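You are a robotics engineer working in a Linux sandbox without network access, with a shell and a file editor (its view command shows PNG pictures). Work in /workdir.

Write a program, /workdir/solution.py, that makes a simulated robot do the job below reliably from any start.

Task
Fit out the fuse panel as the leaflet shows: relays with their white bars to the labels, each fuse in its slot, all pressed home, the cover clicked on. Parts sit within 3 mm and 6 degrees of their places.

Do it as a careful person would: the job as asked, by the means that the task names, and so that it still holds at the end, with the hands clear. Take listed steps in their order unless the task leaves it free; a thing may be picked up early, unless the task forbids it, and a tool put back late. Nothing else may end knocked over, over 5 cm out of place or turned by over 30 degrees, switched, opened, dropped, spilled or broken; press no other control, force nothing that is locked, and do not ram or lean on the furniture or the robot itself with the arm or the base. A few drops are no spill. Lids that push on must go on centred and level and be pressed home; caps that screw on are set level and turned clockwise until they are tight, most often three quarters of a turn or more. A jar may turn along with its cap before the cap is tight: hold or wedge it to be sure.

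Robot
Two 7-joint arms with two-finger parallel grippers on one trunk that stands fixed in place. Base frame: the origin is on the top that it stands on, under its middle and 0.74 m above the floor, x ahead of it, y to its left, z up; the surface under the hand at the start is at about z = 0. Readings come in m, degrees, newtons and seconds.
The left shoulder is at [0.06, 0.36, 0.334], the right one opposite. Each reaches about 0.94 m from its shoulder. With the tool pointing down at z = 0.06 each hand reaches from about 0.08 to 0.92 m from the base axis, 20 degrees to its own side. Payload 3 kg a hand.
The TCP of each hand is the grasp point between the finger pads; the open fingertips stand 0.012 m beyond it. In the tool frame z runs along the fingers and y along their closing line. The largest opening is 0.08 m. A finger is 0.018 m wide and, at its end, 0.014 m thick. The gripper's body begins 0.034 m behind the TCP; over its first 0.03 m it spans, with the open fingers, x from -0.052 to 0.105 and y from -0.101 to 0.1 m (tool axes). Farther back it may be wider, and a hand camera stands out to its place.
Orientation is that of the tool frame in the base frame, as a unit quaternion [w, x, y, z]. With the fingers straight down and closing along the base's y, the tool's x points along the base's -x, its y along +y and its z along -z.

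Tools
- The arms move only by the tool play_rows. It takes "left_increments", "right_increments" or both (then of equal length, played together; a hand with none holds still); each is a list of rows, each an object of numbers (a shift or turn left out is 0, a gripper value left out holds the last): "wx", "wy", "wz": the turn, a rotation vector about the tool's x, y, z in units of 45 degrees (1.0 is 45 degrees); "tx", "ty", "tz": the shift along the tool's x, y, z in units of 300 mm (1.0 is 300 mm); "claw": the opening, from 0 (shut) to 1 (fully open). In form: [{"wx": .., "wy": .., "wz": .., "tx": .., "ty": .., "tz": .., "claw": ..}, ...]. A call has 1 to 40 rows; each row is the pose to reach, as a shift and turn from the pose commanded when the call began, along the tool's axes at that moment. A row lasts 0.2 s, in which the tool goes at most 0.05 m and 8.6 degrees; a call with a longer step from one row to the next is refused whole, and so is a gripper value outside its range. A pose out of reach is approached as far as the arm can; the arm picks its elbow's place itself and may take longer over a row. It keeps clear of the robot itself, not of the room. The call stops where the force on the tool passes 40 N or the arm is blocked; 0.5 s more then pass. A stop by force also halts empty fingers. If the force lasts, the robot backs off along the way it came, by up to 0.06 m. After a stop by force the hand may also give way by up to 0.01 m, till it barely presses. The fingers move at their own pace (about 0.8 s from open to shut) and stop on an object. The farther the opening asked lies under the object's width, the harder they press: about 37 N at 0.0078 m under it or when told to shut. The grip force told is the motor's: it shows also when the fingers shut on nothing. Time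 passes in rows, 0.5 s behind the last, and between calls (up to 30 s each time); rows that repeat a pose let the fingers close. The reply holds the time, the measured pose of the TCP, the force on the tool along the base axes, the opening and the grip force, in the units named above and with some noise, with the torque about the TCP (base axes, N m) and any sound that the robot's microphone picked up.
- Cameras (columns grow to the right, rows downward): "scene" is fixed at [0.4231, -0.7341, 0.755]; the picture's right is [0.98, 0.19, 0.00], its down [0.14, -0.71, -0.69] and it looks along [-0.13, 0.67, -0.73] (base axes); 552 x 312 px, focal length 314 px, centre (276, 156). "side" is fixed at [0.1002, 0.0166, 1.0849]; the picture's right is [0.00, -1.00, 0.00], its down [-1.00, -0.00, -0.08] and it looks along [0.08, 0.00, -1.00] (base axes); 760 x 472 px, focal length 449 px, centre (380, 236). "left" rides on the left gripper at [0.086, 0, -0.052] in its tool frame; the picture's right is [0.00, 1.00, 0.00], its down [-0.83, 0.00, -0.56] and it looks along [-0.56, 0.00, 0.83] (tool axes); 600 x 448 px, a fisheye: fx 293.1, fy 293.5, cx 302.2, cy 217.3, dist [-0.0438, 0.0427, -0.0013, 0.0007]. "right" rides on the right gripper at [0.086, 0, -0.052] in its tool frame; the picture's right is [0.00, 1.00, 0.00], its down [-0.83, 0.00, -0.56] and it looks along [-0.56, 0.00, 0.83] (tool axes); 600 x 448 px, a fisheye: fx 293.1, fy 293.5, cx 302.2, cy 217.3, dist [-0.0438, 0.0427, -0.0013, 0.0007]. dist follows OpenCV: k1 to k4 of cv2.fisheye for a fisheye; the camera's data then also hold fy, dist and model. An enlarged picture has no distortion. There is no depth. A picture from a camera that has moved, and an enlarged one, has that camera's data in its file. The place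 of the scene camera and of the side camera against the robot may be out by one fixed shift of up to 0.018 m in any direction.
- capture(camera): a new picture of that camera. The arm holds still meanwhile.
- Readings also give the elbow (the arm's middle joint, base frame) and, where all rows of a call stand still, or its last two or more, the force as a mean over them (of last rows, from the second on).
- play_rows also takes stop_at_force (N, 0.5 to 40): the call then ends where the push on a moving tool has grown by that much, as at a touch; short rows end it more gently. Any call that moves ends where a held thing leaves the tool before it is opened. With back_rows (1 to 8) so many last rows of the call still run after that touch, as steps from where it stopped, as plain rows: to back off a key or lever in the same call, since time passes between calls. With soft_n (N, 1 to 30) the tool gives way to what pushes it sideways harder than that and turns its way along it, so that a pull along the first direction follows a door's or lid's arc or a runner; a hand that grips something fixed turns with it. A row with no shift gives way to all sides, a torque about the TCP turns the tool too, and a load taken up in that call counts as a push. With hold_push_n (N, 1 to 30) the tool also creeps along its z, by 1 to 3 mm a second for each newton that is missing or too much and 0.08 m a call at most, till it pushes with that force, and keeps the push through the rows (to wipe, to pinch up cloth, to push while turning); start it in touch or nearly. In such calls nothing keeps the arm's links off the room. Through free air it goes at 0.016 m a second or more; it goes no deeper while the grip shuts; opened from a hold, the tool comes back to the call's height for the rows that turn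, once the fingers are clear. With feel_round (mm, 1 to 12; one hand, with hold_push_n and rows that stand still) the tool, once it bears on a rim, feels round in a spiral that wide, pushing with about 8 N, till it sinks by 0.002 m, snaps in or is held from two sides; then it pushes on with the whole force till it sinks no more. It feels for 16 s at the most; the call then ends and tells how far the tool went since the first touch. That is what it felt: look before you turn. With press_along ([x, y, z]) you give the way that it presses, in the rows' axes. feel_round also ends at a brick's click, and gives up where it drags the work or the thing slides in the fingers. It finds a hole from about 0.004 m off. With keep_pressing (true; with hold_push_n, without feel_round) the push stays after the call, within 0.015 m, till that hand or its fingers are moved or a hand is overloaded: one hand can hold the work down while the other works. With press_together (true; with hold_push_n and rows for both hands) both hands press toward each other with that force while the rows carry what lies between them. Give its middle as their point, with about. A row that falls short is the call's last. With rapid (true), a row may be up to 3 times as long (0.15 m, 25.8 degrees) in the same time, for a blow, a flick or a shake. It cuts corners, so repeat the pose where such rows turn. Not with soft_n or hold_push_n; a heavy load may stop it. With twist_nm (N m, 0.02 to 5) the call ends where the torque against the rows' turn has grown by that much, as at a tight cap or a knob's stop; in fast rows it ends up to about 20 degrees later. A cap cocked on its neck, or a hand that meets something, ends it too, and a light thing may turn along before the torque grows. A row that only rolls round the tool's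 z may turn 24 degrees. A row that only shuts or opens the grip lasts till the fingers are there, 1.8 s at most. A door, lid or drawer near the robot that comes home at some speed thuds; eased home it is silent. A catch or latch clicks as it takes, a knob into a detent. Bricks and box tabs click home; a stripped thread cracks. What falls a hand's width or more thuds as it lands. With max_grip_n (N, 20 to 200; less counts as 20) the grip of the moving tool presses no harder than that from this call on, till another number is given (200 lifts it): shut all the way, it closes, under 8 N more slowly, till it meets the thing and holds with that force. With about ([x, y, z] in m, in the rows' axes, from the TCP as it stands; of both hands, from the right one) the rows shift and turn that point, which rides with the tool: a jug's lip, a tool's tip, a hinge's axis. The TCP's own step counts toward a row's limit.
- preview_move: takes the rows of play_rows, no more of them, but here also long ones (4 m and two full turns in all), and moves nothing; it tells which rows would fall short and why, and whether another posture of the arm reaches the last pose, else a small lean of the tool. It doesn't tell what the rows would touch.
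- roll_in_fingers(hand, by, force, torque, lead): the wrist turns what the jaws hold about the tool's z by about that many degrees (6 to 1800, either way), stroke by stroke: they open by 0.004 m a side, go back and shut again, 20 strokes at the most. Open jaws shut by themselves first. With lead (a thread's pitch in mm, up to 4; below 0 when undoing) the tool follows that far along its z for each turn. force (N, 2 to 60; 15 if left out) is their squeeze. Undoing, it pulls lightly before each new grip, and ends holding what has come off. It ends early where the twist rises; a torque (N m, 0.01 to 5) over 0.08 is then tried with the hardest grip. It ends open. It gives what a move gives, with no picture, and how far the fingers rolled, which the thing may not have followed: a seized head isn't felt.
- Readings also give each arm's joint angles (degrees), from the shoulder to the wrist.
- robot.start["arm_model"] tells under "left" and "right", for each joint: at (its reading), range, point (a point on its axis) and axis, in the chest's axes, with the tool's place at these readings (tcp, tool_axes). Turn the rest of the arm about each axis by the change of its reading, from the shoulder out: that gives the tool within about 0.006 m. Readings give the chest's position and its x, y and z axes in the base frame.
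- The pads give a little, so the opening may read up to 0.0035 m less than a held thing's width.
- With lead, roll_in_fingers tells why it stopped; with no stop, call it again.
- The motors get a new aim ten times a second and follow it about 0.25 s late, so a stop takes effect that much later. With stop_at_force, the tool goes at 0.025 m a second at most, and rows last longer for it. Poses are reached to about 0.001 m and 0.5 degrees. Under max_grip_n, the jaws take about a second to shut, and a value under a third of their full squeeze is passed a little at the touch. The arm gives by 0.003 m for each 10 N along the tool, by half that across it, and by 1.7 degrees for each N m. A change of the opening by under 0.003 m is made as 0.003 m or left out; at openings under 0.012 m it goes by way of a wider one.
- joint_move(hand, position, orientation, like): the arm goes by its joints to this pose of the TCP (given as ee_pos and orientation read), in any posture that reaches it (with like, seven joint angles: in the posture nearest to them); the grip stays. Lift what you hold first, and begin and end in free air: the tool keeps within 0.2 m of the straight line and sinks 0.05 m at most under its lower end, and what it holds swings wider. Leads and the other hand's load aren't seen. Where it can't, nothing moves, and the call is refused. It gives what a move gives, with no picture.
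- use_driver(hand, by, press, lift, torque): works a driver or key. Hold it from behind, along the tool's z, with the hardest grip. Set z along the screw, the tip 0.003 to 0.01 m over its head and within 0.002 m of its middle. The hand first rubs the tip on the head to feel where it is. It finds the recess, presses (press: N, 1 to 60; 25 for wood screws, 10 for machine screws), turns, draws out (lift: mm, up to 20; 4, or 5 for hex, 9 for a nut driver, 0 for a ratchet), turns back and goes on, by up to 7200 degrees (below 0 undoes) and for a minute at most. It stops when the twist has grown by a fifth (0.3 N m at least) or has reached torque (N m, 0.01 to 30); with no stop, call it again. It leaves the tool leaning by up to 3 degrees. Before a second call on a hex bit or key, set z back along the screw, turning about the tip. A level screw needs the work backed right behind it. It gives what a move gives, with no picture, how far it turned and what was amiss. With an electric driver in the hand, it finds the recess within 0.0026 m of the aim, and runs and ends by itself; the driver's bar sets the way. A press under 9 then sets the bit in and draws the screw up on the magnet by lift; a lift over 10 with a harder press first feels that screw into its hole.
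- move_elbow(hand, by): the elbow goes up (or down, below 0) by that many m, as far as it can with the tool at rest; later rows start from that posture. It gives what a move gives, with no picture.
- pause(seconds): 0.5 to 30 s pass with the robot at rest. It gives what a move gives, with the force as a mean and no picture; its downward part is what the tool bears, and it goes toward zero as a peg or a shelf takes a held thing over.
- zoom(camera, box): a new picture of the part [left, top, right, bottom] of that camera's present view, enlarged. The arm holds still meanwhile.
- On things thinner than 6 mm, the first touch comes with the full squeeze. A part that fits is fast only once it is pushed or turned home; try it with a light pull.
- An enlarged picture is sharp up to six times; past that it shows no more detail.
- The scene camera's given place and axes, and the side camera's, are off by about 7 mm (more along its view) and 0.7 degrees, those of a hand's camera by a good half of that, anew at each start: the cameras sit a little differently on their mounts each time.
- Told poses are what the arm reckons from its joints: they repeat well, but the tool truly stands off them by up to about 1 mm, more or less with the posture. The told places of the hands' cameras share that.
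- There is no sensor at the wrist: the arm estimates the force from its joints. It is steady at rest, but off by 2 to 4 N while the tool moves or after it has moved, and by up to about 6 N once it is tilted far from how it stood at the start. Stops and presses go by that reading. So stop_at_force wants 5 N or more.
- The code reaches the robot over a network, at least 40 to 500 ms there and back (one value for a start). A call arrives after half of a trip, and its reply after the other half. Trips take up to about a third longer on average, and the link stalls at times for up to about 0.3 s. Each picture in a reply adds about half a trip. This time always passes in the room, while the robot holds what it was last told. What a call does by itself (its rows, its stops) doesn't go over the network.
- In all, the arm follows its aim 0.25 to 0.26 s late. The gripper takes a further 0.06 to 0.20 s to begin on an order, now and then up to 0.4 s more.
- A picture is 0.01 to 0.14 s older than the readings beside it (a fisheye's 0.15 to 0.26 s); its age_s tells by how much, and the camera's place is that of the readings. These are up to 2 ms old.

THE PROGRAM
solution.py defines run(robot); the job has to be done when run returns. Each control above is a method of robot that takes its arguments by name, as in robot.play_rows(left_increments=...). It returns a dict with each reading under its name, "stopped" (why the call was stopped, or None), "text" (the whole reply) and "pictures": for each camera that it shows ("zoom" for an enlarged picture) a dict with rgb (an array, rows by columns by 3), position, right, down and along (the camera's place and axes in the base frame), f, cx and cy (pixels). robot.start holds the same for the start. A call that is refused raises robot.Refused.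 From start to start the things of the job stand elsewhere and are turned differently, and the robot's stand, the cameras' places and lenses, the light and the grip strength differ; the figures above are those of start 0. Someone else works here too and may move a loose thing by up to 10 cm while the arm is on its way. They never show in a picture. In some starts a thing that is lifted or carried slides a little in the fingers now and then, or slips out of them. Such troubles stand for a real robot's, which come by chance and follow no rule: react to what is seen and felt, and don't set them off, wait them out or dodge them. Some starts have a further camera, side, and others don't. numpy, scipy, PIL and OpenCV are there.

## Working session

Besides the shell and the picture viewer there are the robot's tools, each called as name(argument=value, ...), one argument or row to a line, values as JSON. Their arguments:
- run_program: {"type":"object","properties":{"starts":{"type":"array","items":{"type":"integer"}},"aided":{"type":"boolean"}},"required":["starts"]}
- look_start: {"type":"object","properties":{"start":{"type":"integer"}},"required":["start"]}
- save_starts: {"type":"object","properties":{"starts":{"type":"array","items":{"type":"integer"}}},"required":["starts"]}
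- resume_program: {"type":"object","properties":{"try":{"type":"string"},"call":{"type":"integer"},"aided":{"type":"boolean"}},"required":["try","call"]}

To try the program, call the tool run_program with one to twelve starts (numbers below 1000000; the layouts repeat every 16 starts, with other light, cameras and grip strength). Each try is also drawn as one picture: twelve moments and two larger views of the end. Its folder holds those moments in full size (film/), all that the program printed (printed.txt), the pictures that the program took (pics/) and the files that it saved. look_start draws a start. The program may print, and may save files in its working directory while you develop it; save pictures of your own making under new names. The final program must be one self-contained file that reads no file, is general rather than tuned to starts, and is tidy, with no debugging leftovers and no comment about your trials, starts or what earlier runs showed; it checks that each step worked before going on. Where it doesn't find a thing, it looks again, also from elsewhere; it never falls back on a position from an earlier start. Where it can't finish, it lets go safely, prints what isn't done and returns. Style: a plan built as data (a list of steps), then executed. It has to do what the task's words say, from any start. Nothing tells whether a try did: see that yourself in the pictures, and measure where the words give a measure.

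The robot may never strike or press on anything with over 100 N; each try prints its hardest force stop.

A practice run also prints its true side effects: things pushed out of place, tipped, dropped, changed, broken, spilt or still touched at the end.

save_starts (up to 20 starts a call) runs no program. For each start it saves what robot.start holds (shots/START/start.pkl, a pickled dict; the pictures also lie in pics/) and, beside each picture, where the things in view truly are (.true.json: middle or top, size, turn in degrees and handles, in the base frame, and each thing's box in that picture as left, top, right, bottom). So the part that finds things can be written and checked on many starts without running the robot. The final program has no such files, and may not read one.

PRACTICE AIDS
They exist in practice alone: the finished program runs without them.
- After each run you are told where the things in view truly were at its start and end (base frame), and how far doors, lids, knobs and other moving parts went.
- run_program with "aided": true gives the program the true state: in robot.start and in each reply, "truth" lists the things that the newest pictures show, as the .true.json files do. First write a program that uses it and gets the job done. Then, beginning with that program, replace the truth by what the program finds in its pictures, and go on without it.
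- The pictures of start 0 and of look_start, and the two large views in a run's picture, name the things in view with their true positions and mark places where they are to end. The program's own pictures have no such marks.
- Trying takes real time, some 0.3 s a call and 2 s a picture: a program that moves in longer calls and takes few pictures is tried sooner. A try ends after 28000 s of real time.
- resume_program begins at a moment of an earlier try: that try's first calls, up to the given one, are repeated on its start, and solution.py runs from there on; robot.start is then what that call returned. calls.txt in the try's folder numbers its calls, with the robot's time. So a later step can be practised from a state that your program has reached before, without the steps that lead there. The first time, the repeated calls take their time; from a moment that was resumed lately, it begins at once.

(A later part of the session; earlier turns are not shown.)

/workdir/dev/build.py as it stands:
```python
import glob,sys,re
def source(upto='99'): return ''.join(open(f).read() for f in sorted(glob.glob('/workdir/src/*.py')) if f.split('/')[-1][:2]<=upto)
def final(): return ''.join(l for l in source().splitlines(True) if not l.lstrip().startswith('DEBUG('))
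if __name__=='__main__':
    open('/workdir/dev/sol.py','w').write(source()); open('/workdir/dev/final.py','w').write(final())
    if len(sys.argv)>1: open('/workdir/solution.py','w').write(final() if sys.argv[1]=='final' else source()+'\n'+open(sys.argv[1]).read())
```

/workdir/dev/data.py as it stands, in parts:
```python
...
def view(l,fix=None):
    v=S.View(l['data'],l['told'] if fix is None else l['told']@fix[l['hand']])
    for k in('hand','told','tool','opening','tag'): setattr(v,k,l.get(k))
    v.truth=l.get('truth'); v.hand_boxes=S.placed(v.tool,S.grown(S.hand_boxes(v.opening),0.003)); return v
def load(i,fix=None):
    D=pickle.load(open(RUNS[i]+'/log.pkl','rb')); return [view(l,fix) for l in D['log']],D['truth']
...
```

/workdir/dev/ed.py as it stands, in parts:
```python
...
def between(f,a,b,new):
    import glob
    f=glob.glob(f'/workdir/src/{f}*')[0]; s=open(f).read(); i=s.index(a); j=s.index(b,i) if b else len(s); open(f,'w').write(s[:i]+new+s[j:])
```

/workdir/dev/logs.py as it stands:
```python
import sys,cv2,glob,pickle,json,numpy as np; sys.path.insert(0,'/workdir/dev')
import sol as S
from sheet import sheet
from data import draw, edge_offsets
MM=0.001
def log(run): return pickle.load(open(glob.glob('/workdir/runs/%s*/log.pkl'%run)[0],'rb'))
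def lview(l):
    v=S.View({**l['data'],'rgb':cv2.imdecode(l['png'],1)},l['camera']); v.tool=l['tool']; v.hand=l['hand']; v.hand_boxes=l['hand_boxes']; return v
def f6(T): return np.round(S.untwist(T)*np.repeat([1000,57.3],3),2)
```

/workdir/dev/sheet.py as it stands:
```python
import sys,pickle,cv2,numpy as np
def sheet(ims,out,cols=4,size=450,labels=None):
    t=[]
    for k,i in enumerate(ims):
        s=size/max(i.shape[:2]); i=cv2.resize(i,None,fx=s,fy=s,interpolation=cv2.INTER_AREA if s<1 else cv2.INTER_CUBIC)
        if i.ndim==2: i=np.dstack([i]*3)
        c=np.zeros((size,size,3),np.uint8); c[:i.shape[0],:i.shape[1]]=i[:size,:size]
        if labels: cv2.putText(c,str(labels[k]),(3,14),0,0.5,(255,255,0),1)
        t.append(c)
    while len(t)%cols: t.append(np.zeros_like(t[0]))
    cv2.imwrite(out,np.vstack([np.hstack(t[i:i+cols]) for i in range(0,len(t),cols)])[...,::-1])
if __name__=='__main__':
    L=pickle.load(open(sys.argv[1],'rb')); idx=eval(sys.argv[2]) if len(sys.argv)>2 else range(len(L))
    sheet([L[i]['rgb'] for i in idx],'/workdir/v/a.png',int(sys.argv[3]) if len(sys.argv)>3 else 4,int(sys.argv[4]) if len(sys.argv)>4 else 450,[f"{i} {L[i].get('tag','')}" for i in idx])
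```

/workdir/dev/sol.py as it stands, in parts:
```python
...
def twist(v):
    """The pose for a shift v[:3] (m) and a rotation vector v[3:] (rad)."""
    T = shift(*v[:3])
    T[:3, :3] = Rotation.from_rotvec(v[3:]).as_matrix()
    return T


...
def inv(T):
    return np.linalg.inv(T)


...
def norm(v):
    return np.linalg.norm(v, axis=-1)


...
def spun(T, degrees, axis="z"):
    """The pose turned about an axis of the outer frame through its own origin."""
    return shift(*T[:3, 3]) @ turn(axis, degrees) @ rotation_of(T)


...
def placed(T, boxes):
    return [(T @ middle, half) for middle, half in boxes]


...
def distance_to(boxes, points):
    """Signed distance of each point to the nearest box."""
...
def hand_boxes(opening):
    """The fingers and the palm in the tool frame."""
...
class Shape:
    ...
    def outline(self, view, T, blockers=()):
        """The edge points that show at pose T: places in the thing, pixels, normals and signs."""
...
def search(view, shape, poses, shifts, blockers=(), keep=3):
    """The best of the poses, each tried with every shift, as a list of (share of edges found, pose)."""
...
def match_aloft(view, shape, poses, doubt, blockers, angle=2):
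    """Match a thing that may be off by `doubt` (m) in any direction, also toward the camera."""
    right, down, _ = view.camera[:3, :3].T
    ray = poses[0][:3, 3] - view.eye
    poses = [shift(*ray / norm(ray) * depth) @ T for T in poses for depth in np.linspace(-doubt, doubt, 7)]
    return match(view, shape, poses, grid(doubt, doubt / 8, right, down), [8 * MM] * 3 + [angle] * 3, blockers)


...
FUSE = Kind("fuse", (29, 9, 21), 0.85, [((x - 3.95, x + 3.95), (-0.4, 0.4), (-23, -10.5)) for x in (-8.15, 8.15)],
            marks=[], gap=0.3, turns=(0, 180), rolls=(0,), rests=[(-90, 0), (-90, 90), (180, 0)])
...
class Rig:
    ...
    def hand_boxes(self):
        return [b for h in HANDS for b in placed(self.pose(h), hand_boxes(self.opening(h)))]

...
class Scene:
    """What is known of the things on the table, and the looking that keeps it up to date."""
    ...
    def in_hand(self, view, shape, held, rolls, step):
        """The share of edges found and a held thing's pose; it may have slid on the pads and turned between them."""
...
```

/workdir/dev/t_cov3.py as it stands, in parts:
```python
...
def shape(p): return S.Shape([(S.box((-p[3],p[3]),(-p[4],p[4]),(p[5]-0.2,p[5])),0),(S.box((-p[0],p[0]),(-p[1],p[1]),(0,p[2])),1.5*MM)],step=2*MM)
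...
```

View /workdir/v/a.png

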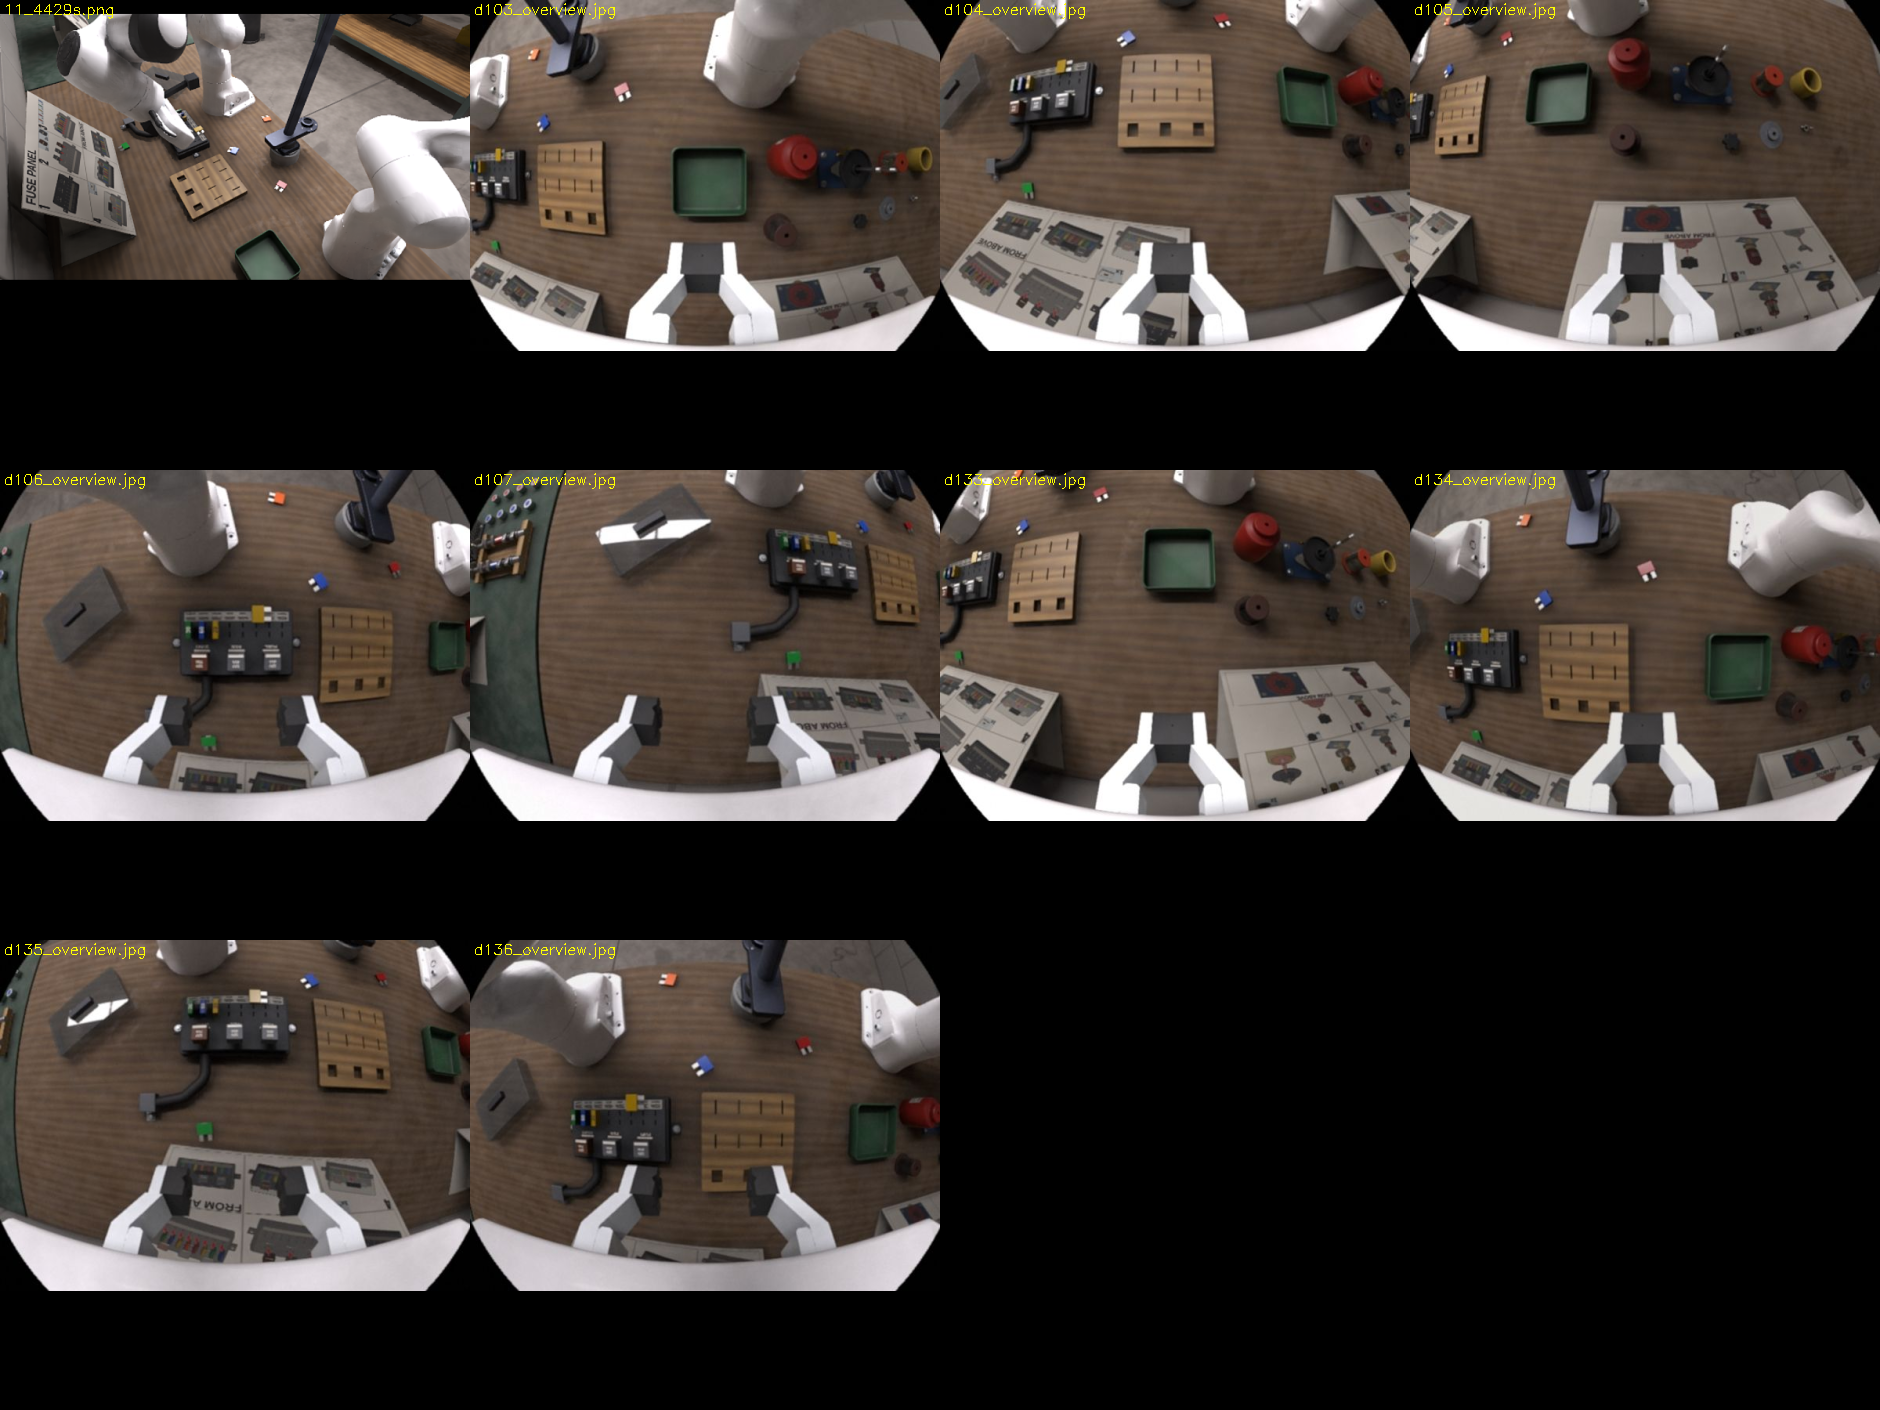

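```bash
cd /workdir; cat src/30_see.py; cat dev/ed.py
```

```text
# ---------------------------------------------------------------- fitting shapes to pictures

class View:
    """A picture from a hand's camera; `camera` is the camera's pose in the base frame."""

    def __init__(self, data, camera):
        self.data, self.camera, self.rgb = data, camera, data["rgb"]
        self.known_slopes = {}

    @property
    def eye(self):
        return self.camera[:3, 3]

    def pixels(self, points):
        c, d = (np.asarray(points) - self.eye) @ self.camera[:3, :3], self.data
        if "dist" in d:
            off = np.hypot(c[..., 0], c[..., 1]) + 1e-12
            angle = np.arctan2(off, c[..., 2])
            scale = angle * np.polyval([*d["dist"][::-1], 1], angle ** 2) / off
        else:
            scale = 1 / np.maximum(c[..., 2], 1e-3)
        return c[..., :2] * scale[..., None] * [d["f"], d.get("fy", d["f"])] + [d["cx"] - 0.5, d["cy"] - 0.5]

    def shows(self, pixels, border=2):
        return ((pixels >= border) & (pixels < np.array(self.rgb.shape[1::-1]) - 1 - border)).all(-1)

    def scale(self, point):
        """Pixels to a metre at that point."""
        return self.data["f"] / norm(point - self.eye)

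    def slopes(self, blur):
        """How each colour changes to the right and downward, against its level nearby."""
        if blur not in self.known_slopes:
            image = cv2.GaussianBlur(self.rgb.astype(np.float32), (0, 0), blur)
            level = cv2.blur(image, (int(16 * blur) | 1,) * 2) + 25
            self.known_slopes[blur] = [cv2.Sobel(image, cv2.CV_32F, dx, 1 - dx, scale=blur / 8) / level
                                       for dx in (1, 0)]
        return self.known_slopes[blur]


def sample(image, pixels):
    """The image's values between its pixels."""
    flat = pixels.reshape(-1, 2).astype(np.float32)
    rows = np.resize(flat, (len(flat) // 1000 + 1, 1000, 2))
    values = cv2.remap(image, rows, None, cv2.INTER_LINEAR, borderMode=cv2.BORDER_REPLICATE)
    return values.reshape(-1, *image.shape[2:])[:len(flat)].reshape(*pixels.shape[:-1], *image.shape[2:])


class Shape:
    """A thing as boxes, with points along their edges and round the marks on their upper faces.

    A solid is (box, radius of its edges); a mark is (flat box, +1 if light or -1 if dark).
    """

    def __init__(self, solids, marks=(), step=2 * MM):
        self.boxes = [solid for solid, _ in solids]
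        rows = []
        for (middle, half), radius, sign in [(*s, 0) for s in solids] + [(m, 0, sign) for m, sign in marks]:
            axes = middle[:3, :3].T
            for (a, b, c), sb, sc in itertools.product(((0, 2, 1), (1, 2, 0), (2, 0, 1)), (1, -1), (1, -1)):
                if half[a] < 1 * MM or sign and sb < 0:
                    continue
                count = max(2, round(2 * half[a] / step))
                centre = middle[:3, 3] + axes[b] * sb * (half[b] - radius) + axes[c] * sc * (half[c] - radius)
                for share in (np.arange(count) + 0.5) / count * 2 - 1:
                    point = centre + axes[a] * share * (half[a] - radius - 0.4 * MM)
                    rows.append([point, axes[a], axes[b] * sb, axes[c] * sc, (radius, sign, 0)])
        self.points, self.along, self.face, self.other_face, extra = np.swapaxes(rows, 0, 1)
        self.radius, self.sign = extra[:, 0], extra[:, 1]

    def outline(self, view, T, blockers=()):
        """The edge points that show at pose T: places in the thing, pixels, normals and signs."""
        eye = apply(inv(T), view.eye)
        to_eye = eye - self.points
        a, b = (self.face * to_eye).sum(1), (self.other_face * to_eye).sum(1)
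        rim = self.face * np.abs(b)[:, None] + self.other_face * np.abs(a)[:, None]
        out = np.where(((a > 0) & (b > 0))[:, None], self.face + self.other_face, rim + 1e-12)
        out /= norm(out)[:, None]
        points = self.points + out * self.radius[:, None]
        keep = np.where(self.sign != 0, a, np.maximum(a, b)) > 0.02 * norm(to_eye)
        lifted = points + to_eye / norm(to_eye)[:, None] * (0.5 * MM + 1.5 * self.radius[:, None])
        keep &= ~hidden(grown(self.boxes, -0.05 * MM), eye, lifted + out * 0.45 * self.radius[:, None])
        keep &= ~hidden(blockers, view.eye, apply(T, lifted))
        points, along, outward = points[keep], self.along[keep], self.other_face[keep]
        pixels = view.pixels(apply(T, points))
        tangent = view.pixels(apply(T, points + along * MM)) - pixels
        normals = tangent[:, ::-1] * [1, -1] / (norm(tangent)[:, None] + 1e-9)
        normals *= np.sign(((view.pixels(apply(T, points + outward * MM)) - pixels) * normals).sum(1) + 1e-12)[:, None]
        seen = view.shows(pixels) & (norm(tangent) > 0.3 * view.scale(T[:3, 3]) * MM)
        return points[seen], pixels[seen], normals[seen], self.sign[keep][seen]


FAINT_EDGE = 0.035


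def search(view, shape, poses, shifts, blockers=(), keep=3):
    """The best of the poses, each tried with every shift, as a list of (share of edges found, pose)."""
    step = norm(shifts[1] - shifts[0]) * view.scale(poses[0][:3, 3])
    shrink = max(1, int(step / 2))
    dx, dy = view.slopes(round(max(1.3, step / 5), 1))
    maps = []
    for angle in np.arange(12) * np.pi / 12:
        across = norm(dx * np.float32(np.cos(angle)) + dy * np.float32(np.sin(angle)))
        along = norm(dy * np.float32(np.cos(angle)) - dx * np.float32(np.sin(angle)))
        strength = np.maximum(across - 1.5 * along - FAINT_EDGE / 4, 0) / (across + FAINT_EDGE)
        strength = cv2.dilate(strength, np.ones((2 * int(step / 2) + 1,) * 2, np.uint8))
        maps.append(cv2.GaussianBlur(strength, (0, 0), max(0.6, step / 2))[::shrink, ::shrink])
    maps = np.pad(maps, ((0, 0), (1, 1), (1, 1)))
    found = []
    for T in poses:
        _, pixels, normals, _ = shape.outline(view, T, blockers)
        if len(pixels) < 12:
            continue
        layer = np.round(np.arctan2(normals[:, 1], normals[:, 0]) / np.pi * 12).astype(int) % 12
        moved = pixels + (view.pixels(T[:3, 3] + shifts) - view.pixels(T[:3, 3]))[:, None]
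        cells = np.clip(np.round(moved / shrink).astype(int) + 1, 0, np.array(maps.shape[:0:-1]) - 1)
        scores = maps[layer, cells[..., 1], cells[..., 0]].sum(1) / (len(pixels) + 8)
        found.append((scores.max(), shift(*shifts[scores.argmax()]) @ T))
    best = []
    for score, T in sorted(found, key=lambda pair: -pair[0]):
        if len(best) < keep and all(norm(untwist(inv(T) @ other) * [1, 1, 1, 0.02, 0.02, 0.02]) > 5 * MM
                                    for _, other in best):
            best.append((score, T))
    return best


def refine(view, shape, T, spread, reach, blockers=()):
    """Pull the shape's edges onto those of the picture, from up to `reach` (m) away.

    `spread` is how far the pose may be off along and about the thing's own axes (m, degrees);
    None stands for a thing that rests on a level. Gives the share of edges found and the pose.
    """
    if spread is None:
        upright = np.abs(T[2, :3]) > 0.7
        spread = np.r_[np.where(upright, 0.7 * MM, 3 * MM), np.where(upright, 6, 1)]
    spread = np.r_[spread[:3], np.radians(spread[3:])]
    scale = view.scale(T[:3, 3])
    dx, dy = view.slopes(round(max(1.3, 0.14 * MM * scale), 1))
    finest = max(1.5, 0.25 * MM * scale)
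    start, way, share = T, np.zeros(6), 0.0
    for width in np.geomspace(max(reach * scale, finest), finest, 7):
        points, pixels, normals, signs = shape.outline(view, T, blockers)
        if len(points) < 12:
            return 0.0, T
        offsets = np.arange(-np.ceil(2 * width) - 1, np.ceil(2 * width) + 2)
        line = pixels[:, None] + normals[:, None] * offsets[:, None]
        gx, gy, n = sample(dx, line), sample(dy, line), normals[:, None, :, None]
        across, along = gx * n[:, :, 0] + gy * n[:, :, 1], gy * n[:, :, 0] - gx * n[:, :, 1]
        strength = np.where(signs[:, None] != 0, -signs[:, None] * across.sum(-1) / 3 ** 0.5, norm(across))
        before, middle, after = strength[:, :-2], strength[:, 1:-1], strength[:, 2:]
        clear = np.maximum(middle - 1.5 * norm(along)[:, 1:-1] - FAINT_EDGE / 4, 0) / (np.abs(middle) + FAINT_EDGE)
        merit = clear * (middle >= before) * (middle > after) * np.exp(-0.5 * (offsets[1:-1] / width) ** 2)
        at = (np.arange(len(points)), merit.argmax(1))
        bend = np.minimum(before[at] - 2 * middle[at] + after[at], -1e-9)
        wanted = (pixels * normals).sum(1) + offsets[1:-1][at[1]] + np.clip((before - after)[at] / bend / 2, -1, 1)
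        weights = clear[at] * (merit[at] > 0)

        def misses(v):
            return (view.pixels(apply(start @ twist(v), points)) * normals).sum(1) - wanted

        for _ in range(3):
            miss = misses(way)
            J = np.array([(misses(way + nudge) - miss) / 1e-5 for nudge in np.eye(6) * 1e-5]).T
            trust = weights / (1 + (miss / (0.5 * width)) ** 2) ** 2 / (1.5 * finest) ** 2
            way = way - np.linalg.solve(J.T @ (trust[:, None] * J) + np.diag(spread ** -2.0),
                                        J.T @ (trust * miss) + way / spread ** 2)
        T = start @ twist(way)
        share = (np.minimum(weights / 0.4, 1) * (np.abs(misses(way)) < 1.5 * finest)).sum() / (len(points) + 4)
    return share, T


def grid(reach, step, first=(1, 0, 0), second=(0, 1, 0)):
    """Shifts on a square grid along two directions."""
    steps = np.arange(-round(reach / step), round(reach / step) + 1) * step
    return (steps[:, None, None] * first + steps[None, :, None] * second).reshape(-1, 3)


def best_of(fits):
    return max(fits, key=lambda fit: fit[0])


def match(view, shape, poses, shifts, spread, blockers=()):
    """Search, then refine: the share of edges found and the pose of the best fit."""
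    reach = 1.2 * norm(shifts[1] - shifts[0])
    fits = [refine(view, shape, T, spread, reach, blockers) for _, T in search(view, shape, poses, shifts, blockers)]
    return best_of(fits + [(0.0, poses[0])])


def match_aloft(view, shape, poses, doubt, blockers, angle=2):
    """Match a thing that may be off by `doubt` (m) in any direction, also toward the camera."""
    right, down, _ = view.camera[:3, :3].T
    ray = poses[0][:3, 3] - view.eye
    poses = [shift(*ray / norm(ray) * depth) @ T for T in poses for depth in np.linspace(-doubt, doubt, 7)]
    return match(view, shape, poses, grid(doubt, doubt / 8, right, down), [8 * MM] * 3 + [angle] * 3, blockers)


def sub(f,a,b):
    import glob
    f=glob.glob(f'/workdir/src/{f}*')[0]; s=open(f).read(); assert s.count(a)==1,(f,a,s.count(a)); open(f,'w').write(s.replace(a,b))
def between(f,a,b,new):
    import glob
    f=glob.glob(f'/workdir/src/{f}*')[0]; s=open(f).read(); i=s.index(a); j=s.index(b,i) if b else len(s); open(f,'w').write(s[:i]+new+s[j:])
```

```bash
cd /workdir; cat src/00_head.py src/10_geom.py; cat dev/t_hand2.py
```

```text
"""Fit out the fuse panel: three relays, eight fuses, then the cover.

The parts lie on their sides. One hand picks a part up across its width and
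passes it to the other, which takes it by the head and presses it home. A part
that lies badly for this is first laid on the wooden holder. Everything is found
with the hand cameras, which are calibrated on the panel's slots.
"""
import colorsys
import itertools
from collections import Counter, namedtuple

import cv2
import numpy as np
from scipy import ndimage
from scipy.optimize import least_squares
from scipy.spatial.transform import Rotation

MM = 0.001
HANDS = ("left", "right")
OTHER = {"left": "right", "right": "left"}
SIDE = {"left": 1, "right": -1}


class Trouble(Exception):
    """A step did not work out."""


class Refusal(Trouble):
    """The robot would not carry out a call."""


# ---------------------------------------------------------------- poses and boxes

def shift(x=0.0, y=0.0, z=0.0):
    T = np.eye(4)
    T[:3, 3] = x, y, z
    return T


def turn(axis, degrees):
    T = np.eye(4)
    T[:3, :3] = Rotation.from_euler(axis, degrees, degrees=True).as_matrix()
    return T


def twist(v):
    """The pose for a shift v[:3] (m) and a rotation vector v[3:] (rad)."""
    T = shift(*v[:3])
    T[:3, :3] = Rotation.from_rotvec(v[3:]).as_matrix()
    return T


def untwist(T):
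    return np.r_[T[:3, 3], Rotation.from_matrix(T[:3, :3]).as_rotvec()]


def inv(T):
    return np.linalg.inv(T)


def apply(T, points):
    return np.asarray(points, float) @ np.swapaxes(T[..., :3, :3], -1, -2) + (
        T[:3, 3] if T.ndim == 2 else T[..., None, :3, 3])


def norm(v):
    return np.linalg.norm(v, axis=-1)


def heading(v):
    return np.degrees(np.arctan2(v[1], v[0]))


def raised(T, height):
    return shift(z=height) @ T


def backed(tool, distance):
    return tool @ shift(z=-distance)


def rotation_of(T):
    return shift(*-T[:3, 3]) @ T


def spun(T, degrees, axis="z"):
    """The pose turned about an axis of the outer frame through its own origin."""
    return shift(*T[:3, 3]) @ turn(axis, degrees) @ rotation_of(T)


def tipped(T, angles):
    """The pose tipped by each of these angles toward every side."""
    return [spun(spun(spun(T, -yaw), angle, "x"), yaw) for angle in angles for yaw in range(0, 360, 45)]


def alike(a, b, distance, degrees):
    way = untwist(inv(a) @ b)
    return norm(way[:3]) < distance and np.degrees(norm(way[3:])) < degrees


def levelled(T, z):
    return shift(*T[:2, 3], z) @ turn("z", heading(T[:3, 0]))


def tool_down(place, yaw, tilt=0.0):
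    """Fingers down, the camera's side (tool x) toward yaw; a positive tilt raises the camera."""
    return shift(*place) @ turn("z", yaw) @ turn("x", 180) @ turn("y", tilt)


def box(x, y, z, T=np.eye(4)):
    """A box from its three ranges (mm) in frame T, as (pose of its middle, half sizes)."""
    ends = np.array([x, y, z], float) * MM
    return T @ shift(*ends.mean(1)), (ends[:, 1] - ends[:, 0]) / 2


def placed(T, boxes):
    return [(T @ middle, half) for middle, half in boxes]


def grown(boxes, margin):
    return [(middle, half + margin) for middle, half in boxes]


def corners(one_box):
    middle, half = one_box
    return apply(middle, np.array(list(itertools.product((-1, 1), repeat=3))) * half)


def distance_to(boxes, points):
    """Signed distance of each point to the nearest box."""
    best = np.full(points.shape[:-1], np.inf)
    for middle, half in boxes:
        over = np.abs((points - middle[:3, 3]) @ middle[:3, :3]) - half
        best = np.minimum(best, norm(np.maximum(over, 0)) + np.minimum(over.max(-1), 0))
    return best


def near(boxes, points, reach):
    return [b for b in boxes if distance_to([b], points).min() < reach]


def hidden(boxes, eye, points):
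    """Which points have a box between them and the eye."""
    out = np.zeros(len(points), bool)
    for middle, half in boxes:
        start = (eye - middle[:3, 3]) @ middle[:3, :3]
        way = (points - eye) @ middle[:3, :3] + 1e-12
        a, b = (-half - start) / way, (half - start) / way
        enter, leave = np.minimum(a, b).max(1), np.maximum(a, b).min(1)
        out |= (enter < leave) & (leave > 0) & (enter < 1)
    return out


from logs import *
import re
S.DEBUG=lambda *a:None
ims=[];lab=[]
for d in sorted(glob.glob('/workdir/runs/02[46]_start*')):
    L=log(d.split('/')[-1]+'/..'+'/'+d.split('/')[-1]) if 0 else pickle.load(open(d+'/log.pkl','rb'))
    for k,l in enumerate(L):
        if l['tag']!='in_hand': continue
        sh=eval(re.match(r'\((\(.*?\))',l['info']).group(1)); sh=sh if isinstance(sh,tuple) else (sh,)
        if len(sh)<2: continue
        v=lview(l); off=np.array([float(x) for x in re.search(r'\[(.*)\]',l['info']).group(1).split()])/np.repeat([1000,57.3],3)
        held=S.inv(v.tool)@l['pose']@S.inv(S.twist(off))
        cover='dist' in v.data
        best=None
        for kind in ([None] if cover else [S.FUSE,S.RELAY]):
            shape=S.COVER if cover else kind.shape
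            s0=S.refine(v,shape,l['pose'],[MM]*3+[1]*3,0.5*MM,l['blockers'])[0]
            if best is None or s0>best[0]: best=(s0,kind,shape)
        _,kind,shape=best
        share,h=S.Scene.in_hand(None,v,shape,held,[np.eye(4)] if cover else kind.rolls if abs(held[2,2])<0.7 else kind.rolls[:1],1.5 if cover else 3)
        ch=f6(S.inv(l['pose'])@v.tool@h)
        big=np.abs(ch[:3]).max()>1 or np.abs(ch[3:]).max()>2
        print(d.split('start')[-1],k,kind and kind.name,sh,'->%.2f'%share,ch if big else '',flush=True)
        if big or share<0.7:
            im=v.rgb.copy()
            for p in shape.outline(v,v.tool@h,l['blockers'])[1]: cv2.circle(im,(int(p[0]),int(p[1])),2,(0,255,0),-1)
            ims.append(im); lab.append('%s #%d %.2f'%(d.split('start')[-1],k,share))
sheet(ims[:20],'/workdir/v/a.png',5,380,lab)
```

```bash
cd /workdir/dev; cat > t_pinch.py <<'E'
from logs import *
import re
S.DEBUG=lambda *a:None
cases=[]
for d in sorted(glob.glob('/workdir/runs/03[0-7]_start*')):
    if int(d.split('start')[-1])%16!=10: continue
    try: L=pickle.load(open(d+'/log.pkl','rb'))
    except Exception: continue
    for k,l in enumerate(L):
        if l['tag']!='in_hand' or 'dist' in l['data']: continue
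        v=lview(l); off=np.array([float(x) for x in re.search(r'\[(.*)\]',l['info']).group(1).split()])/np.repeat([1000,57.3],3)
        fit=S.inv(v.tool)@l['pose']; held=fit@S.inv(S.twist(off))
        if abs(held[2,2])<0.7 or abs(held[1,1])<0.7: continue
        if S.norm(v.hand_boxes[1][0][:3,3]-v.hand_boxes[4][0][:3,3])>0.03 and v.hand=='left': continue
        cases.append((d.split('/')[-1],k,l,held,fit,L[k-1]['tag']))
pickle.dump(cases,open('/tmp/pinch.pkl','wb'))
def f(T): return '%5.1f %5.1f %5.1f p%5.1f'%(*T[:3,3]*1000,np.degrees(np.arctan2(-T[0,2],-T[2,2])))
for d,k,l,held,fit,prev in cases: print(d,k,l['hand'],prev,'held',f(held),'fit',f(fit),l['info'][:22])
E
python3 t_pinch.py
```

```text
032_start218 48 left taker held   0.0   0.0  16.5 p  0.0 fit   1.6   0.8  20.0 p -1.6 ((0.8918), [-1.61 0.82
032_start218 59 left taker held  -0.0  -0.0  16.5 p  0.0 fit  -0.1   1.0  16.3 p -0.5 ((0.7508, 0.7507), [0.
032_start218 61 left panel held  -0.1   1.0  16.3 p -0.5 fit  -0.2   1.0  16.3 p -0.5 ((0.8093), [0.13 -0.04
032_start218 67 left taker held  -0.0   0.0  16.5 p  0.0 fit   1.2   0.5  19.3 p -1.1 ((0.8598), [-1.22 0.54
032_start218 75 left taker held   0.0  -0.0  16.5 p -0.0 fit  -3.7   1.2  18.5 p -3.0 ((0.8009), [3.74 1.23 
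032_start218 77 left panel held  -3.7   1.2  18.5 p -3.0 fit  -1.4   1.1  17.0 p -2.2 ((0.8289), [-2.23 -0.1
032_start218 83 left taker held  -0.0  -0.0  16.5 p -0.0 fit   1.3   0.8  19.1 p -3.0 ((0.855), [-1.32 0.77 
032_start218 85 left panel held   1.3   0.8  19.1 p -3.0 fit   2.4   0.5  17.8 p  0.8 ((0.8446), [-1.03 -0.2
037_start234 50 left taker held   0.0   0.0  16.5 p -0.0 fit  -1.8   0.7  15.8 p -0.0 ((0.7997, 0.7892), [1.
037_start234 56 left taker held   0.0  -0.0  16.5 p  0.0 fit  -0.8   1.1  15.3 p -0.8 ((0.7351, 0.774), [0.7
037_start234 64 left taker held   0.0  -0.0  16.5 p  0.0 fit  -1.5   1.0  16.2 p -1.2 ((0.7919, 0.7445), [1.
037_start234 70 left taker held  -0.0  -0.0  16.5 p  0.0 fit  -2.4   0.8  17.3 p  4.9 ((0.7855, 0.7667), [2.
037_start234 81 left taker held  -0.0  -0.0  16.5 p -0.0 fit  -1.1   0.8  15.5 p -0.3 ((0.7517, 0.7501), [1.
037_start250 57 left taker held   0.0  -0.0  16.5 p  0.0 fit  -3.4  -0.3  17.8 p -0.3 ((0.8164), [3.42 -0.30
037_start250 63 left taker held  -0.0   0.0  16.5 p -0.0 fit  -2.4  -0.4  16.9 p -0.3 ((0.8022), [2.36 -0.40
037_start250 65 left panel held  -2.4  -0.4  16.9 p -0.3 fit  -2.7  -0.3  17.8 p -0.6 ((0.8037), [0.35 0.09 
037_start250 67 left panel held  -2.7  -0.3  17.8 p -0.6 fit  -1.8  -0.4  16.8 p -1.6 ((0.7882, 0.8961), [-0
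037_start250 75 left taker held   0.0  -0.0  16.5 p  0.0 fit   0.1  -0.4  18.7 p -0.5 ((0.8572), [-0.08 -0.4
037_start250 81 left taker held   0.0   0.0  16.5 p -0.0 fit  -2.6  -0.8  17.5 p -2.3 ((0.8574), [2.62 -0.77
037_start266 52 left taker held  -0.0  -0.0  16.5 p  0.0 fit  -2.1  -0.2  18.2 p -1.2 ((0.8924), [2.08 -0.15
037_start266 58 left taker held   0.0  -0.0  16.5 p -0.0 fit  -0.1  -0.3  20.8 p -0.6 ((0.798, 0.8724), [0.1
037_start266 66 left taker held  -0.0  -0.0  16.5 p -0.0 fit  -4.2   0.0  17.2 p  1.1 ((0.7968, 0.796), [4.1
037_start266 68 left panel held  -4.2   0.0  17.2 p  1.1 fit  -1.8  -0.1  21.2 p 17.1 ((0.7887, 0.8012), [-2
037_start266 83 left taker held  -0.0   0.0  16.5 p -0.0 fit  -6.4  -0.2  19.5 p -1.5 ((0.7705, 0.7587), [6.
037_start266 85 left panel held  -6.4  -0.2  19.5 p -1.5 fit  -4.7  -0.1  18.7 p -1.9 ((0.8596), [-1.64 0.07
037_start282 50 left taker held   0.0   0.0  16.5 p -0.0 fit  -2.3   1.0  16.4 p -0.6 ((0.8277), [2.34 1.04 
037_start282 52 left panel held  -2.3   1.0  16.4 p -0.5 fit  -3.0   1.3  20.6 p  6.5 ((0.8321), [0.66 0.23 
037_start282 63 left taker held   0.0  -0.0  16.5 p  0.0 fit  -2.8   1.1  16.4 p -0.6 ((0.801), [2.81 1.06 0
037_start282 65 left panel held  -2.8   1.1  16.4 p -0.6 fit  -2.2   0.6  16.3 p -1.8 ((0.8507), [-0.61 -0.4
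037_start282 71 left taker held   0.0  -0.0  16.5 p -0.0 fit  -2.5   0.4  16.6 p -0.6 ((0.7998, 0.7953), [2.
037_start282 73 left panel held  -2.5   0.4  16.6 p -0.6 fit  -1.2   1.1  16.2 p -1.6 ((0.8052), [-1.22 0.62
037_start282 75 left panel held  -1.2   1.1  16.2 p -1.6 fit  -1.2   1.1  15.9 p -1.8 ((0.818), [-0.00 0.02 
037_start282 83 left taker held   0.0   0.0  16.5 p  0.0 fit  -1.9   0.9  16.4 p -1.4 ((0.8879), [1.89 0.89 
037_start282 89 left taker held   0.0   0.0  16.5 p -0.0 fit  -2.7   1.3  17.4 p -0.8 ((0.8244), [2.73 1.26 
```

```bash
cd /workdir/dev; python3 - <<'E'
from ed import *
between('50','''        def fit(held, rolls, pitches, doubt):''','''        for middle, enough in''','''        def fit(start, rolls, pitches, doubt):
            poses = [view.tool @ spun(start, pitch * step, "y") @ roll for pitch in pitches for roll in rolls]
            share, pose = match_aloft(view, shape, poses, doubt, blockers)
            found = inv(view.tool) @ pose
            gripped = distance_to(placed(found, shape.boxes), np.array([0, 0, 4 * MM])) < 9 * MM
            return share * gripped - min(0.7 * norm(found[:3, 2] - held[:3, 2]), 0.08), found

        fits = [fit(held, rolls[:1], pitches, 4 * MM) for pitches in ([0], [-2, -1, 1, 2])]
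''')
E
cd ..; python3 dev/build.py >/dev/null; cd dev; cat > t_pinch2.py <<'E'
from logs import *
S.DEBUG=lambda *a:None
def f(T): return '%5.1f %5.1f %5.1f p%5.1f'%(*T[:3,3]*1000,np.degrees(np.arctan2(-T[0,2],-T[2,2])))
ims=[];lab=[]
for d,k,l,held,fit,prev in pickle.load(open('/tmp/pinch.pkl','rb')):
    v=lview(l); share,h=S.Scene.in_hand(None,v,S.FUSE.shape,held,S.FUSE.rolls,3)
    big=S.norm((h-fit)[:3,3])>0.7*MM
    print(d,k,'fit',f(fit),'new',f(h),'%.2f'%share,'*' if big else '',flush=True)
    if big:
        im=v.rgb.copy()
        for p in S.FUSE.shape.outline(v,v.tool@h,l['blockers'])[1]: cv2.circle(im,(int(p[0]),int(p[1])),2,(0,255,0),-1)
        ims.append(im); lab.append('%s #%d %.2f'%(d.split('start')[-1],k,share))
sheet(ims[:12],'/workdir/v/a.png',4,470,lab)
E
OMP_NUM_THREADS=1 python3 t_pinch2.py
```

```text
032_start218 48 fit   1.6   0.8  20.0 p -1.6 new   1.7   0.8  19.9 p -1.3 0.89 
032_start218 59 fit  -0.1   1.0  16.3 p -0.5 new  -0.1   1.0  16.3 p -0.5 0.74 
032_start218 61 fit  -0.2   1.0  16.3 p -0.5 new   0.7   0.9  16.0 p -1.8 0.85 *
032_start218 67 fit   1.2   0.5  19.3 p -1.1 new   1.8   0.5  18.6 p  1.2 0.88 *
032_start218 75 fit  -3.7   1.2  18.5 p -3.0 new  -3.4   1.2  18.1 p -0.6 0.77 
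032_start218 77 fit  -1.4   1.1  17.0 p -2.2 new  -1.4   1.1  17.0 p -2.2 0.82 
032_start218 83 fit   1.3   0.8  19.1 p -3.0 new   1.9   0.7  18.5 p -0.5 0.88 *
032_start218 85 fit   2.4   0.5  17.8 p  0.8 new   1.5   0.5  18.9 p -2.8 0.82 *
037_start234 50 fit  -1.8   0.7  15.8 p -0.0 new  -1.8   0.7  15.8 p -0.0 0.79 
037_start234 56 fit  -0.8   1.1  15.3 p -0.8 new  -0.8   1.1  15.3 p -0.8 0.76 
037_start234 64 fit  -1.5   1.0  16.2 p -1.2 new  -1.5   1.0  16.2 p -1.2 0.78 
037_start234 70 fit  -2.4   0.8  17.3 p  4.9 new  -0.4   1.0  14.7 p -1.8 0.83 *
037_start234 81 fit  -1.1   0.8  15.5 p -0.3 new  -0.3   0.7  15.4 p -2.1 0.84 *
037_start250 57 fit  -3.4  -0.3  17.8 p -0.3 new  -3.4  -0.3  17.8 p -0.3 0.81 
037_start250 63 fit  -2.4  -0.4  16.9 p -0.3 new  -2.3  -0.4  17.1 p -1.9 0.82 
037_start250 65 fit  -2.7  -0.3  17.8 p -0.6 new  -2.2  -0.3  16.9 p -2.2 0.86 *
037_start250 67 fit  -1.8  -0.4  16.8 p -1.6 new  -2.2  -0.4  17.1 p -2.0 0.86 
037_start250 75 fit   0.1  -0.4  18.7 p -0.5 new   0.1  -0.4  18.7 p -0.5 0.85 
037_start250 81 fit  -2.6  -0.8  17.5 p -2.3 new  -2.6  -0.8  17.5 p -2.3 0.84 
037_start266 52 fit  -2.1  -0.2  18.2 p -1.2 new  -1.3  -0.2  17.4 p -1.6 0.88 *
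037_start266 58 fit  -0.1  -0.3  20.8 p -0.6 new  -0.1  -0.3  20.8 p -0.5 0.88 
037_start266 66 fit  -4.2   0.0  17.2 p  1.1 new  -2.8   0.1  17.0 p -0.2 0.91 *
037_start266 68 fit  -1.8  -0.1  21.2 p 17.1 new  -4.1  -0.1  18.3 p  1.3 0.75 *
037_start266 83 fit  -6.4  -0.2  19.5 p -1.5 new  -6.4  -0.2  19.5 p -1.5 0.75 
037_start266 85 fit  -4.7  -0.1  18.7 p -1.9 new  -4.7  -0.1  18.7 p -1.8 0.86 
037_start282 50 fit  -2.3   1.0  16.4 p -0.6 new  -2.3   1.0  16.4 p -0.5 0.82 
037_start282 52 fit  -3.0   1.3  20.6 p  6.5 new  -1.0   1.2  15.9 p -1.6 0.78 *
037_start282 63 fit  -2.8   1.1  16.4 p -0.6 new  -2.8   1.1  16.4 p -0.5 0.79 
037_start282 65 fit  -2.2   0.6  16.3 p -1.8 new  -2.2   0.6  16.3 p -1.8 0.83 
037_start282 71 fit  -2.5   0.4  16.6 p -0.6 new  -2.5   0.4  16.6 p -0.6 0.79 
037_start282 73 fit  -1.2   1.1  16.2 p -1.6 new  -1.3   1.1  16.2 p -1.6 0.80 
037_start282 75 fit  -1.2   1.1  15.9 p -1.8 new  -1.3   1.1  15.9 p -1.8 0.80 
037_start282 83 fit  -1.9   0.9  16.4 p -1.4 new  -3.3   1.2  17.8 p -6.0 0.76 *
037_start282 89 fit  -2.7   1.3  17.4 p -0.8 new  -2.7   1.3  17.4 p -0.8 0.80 
```

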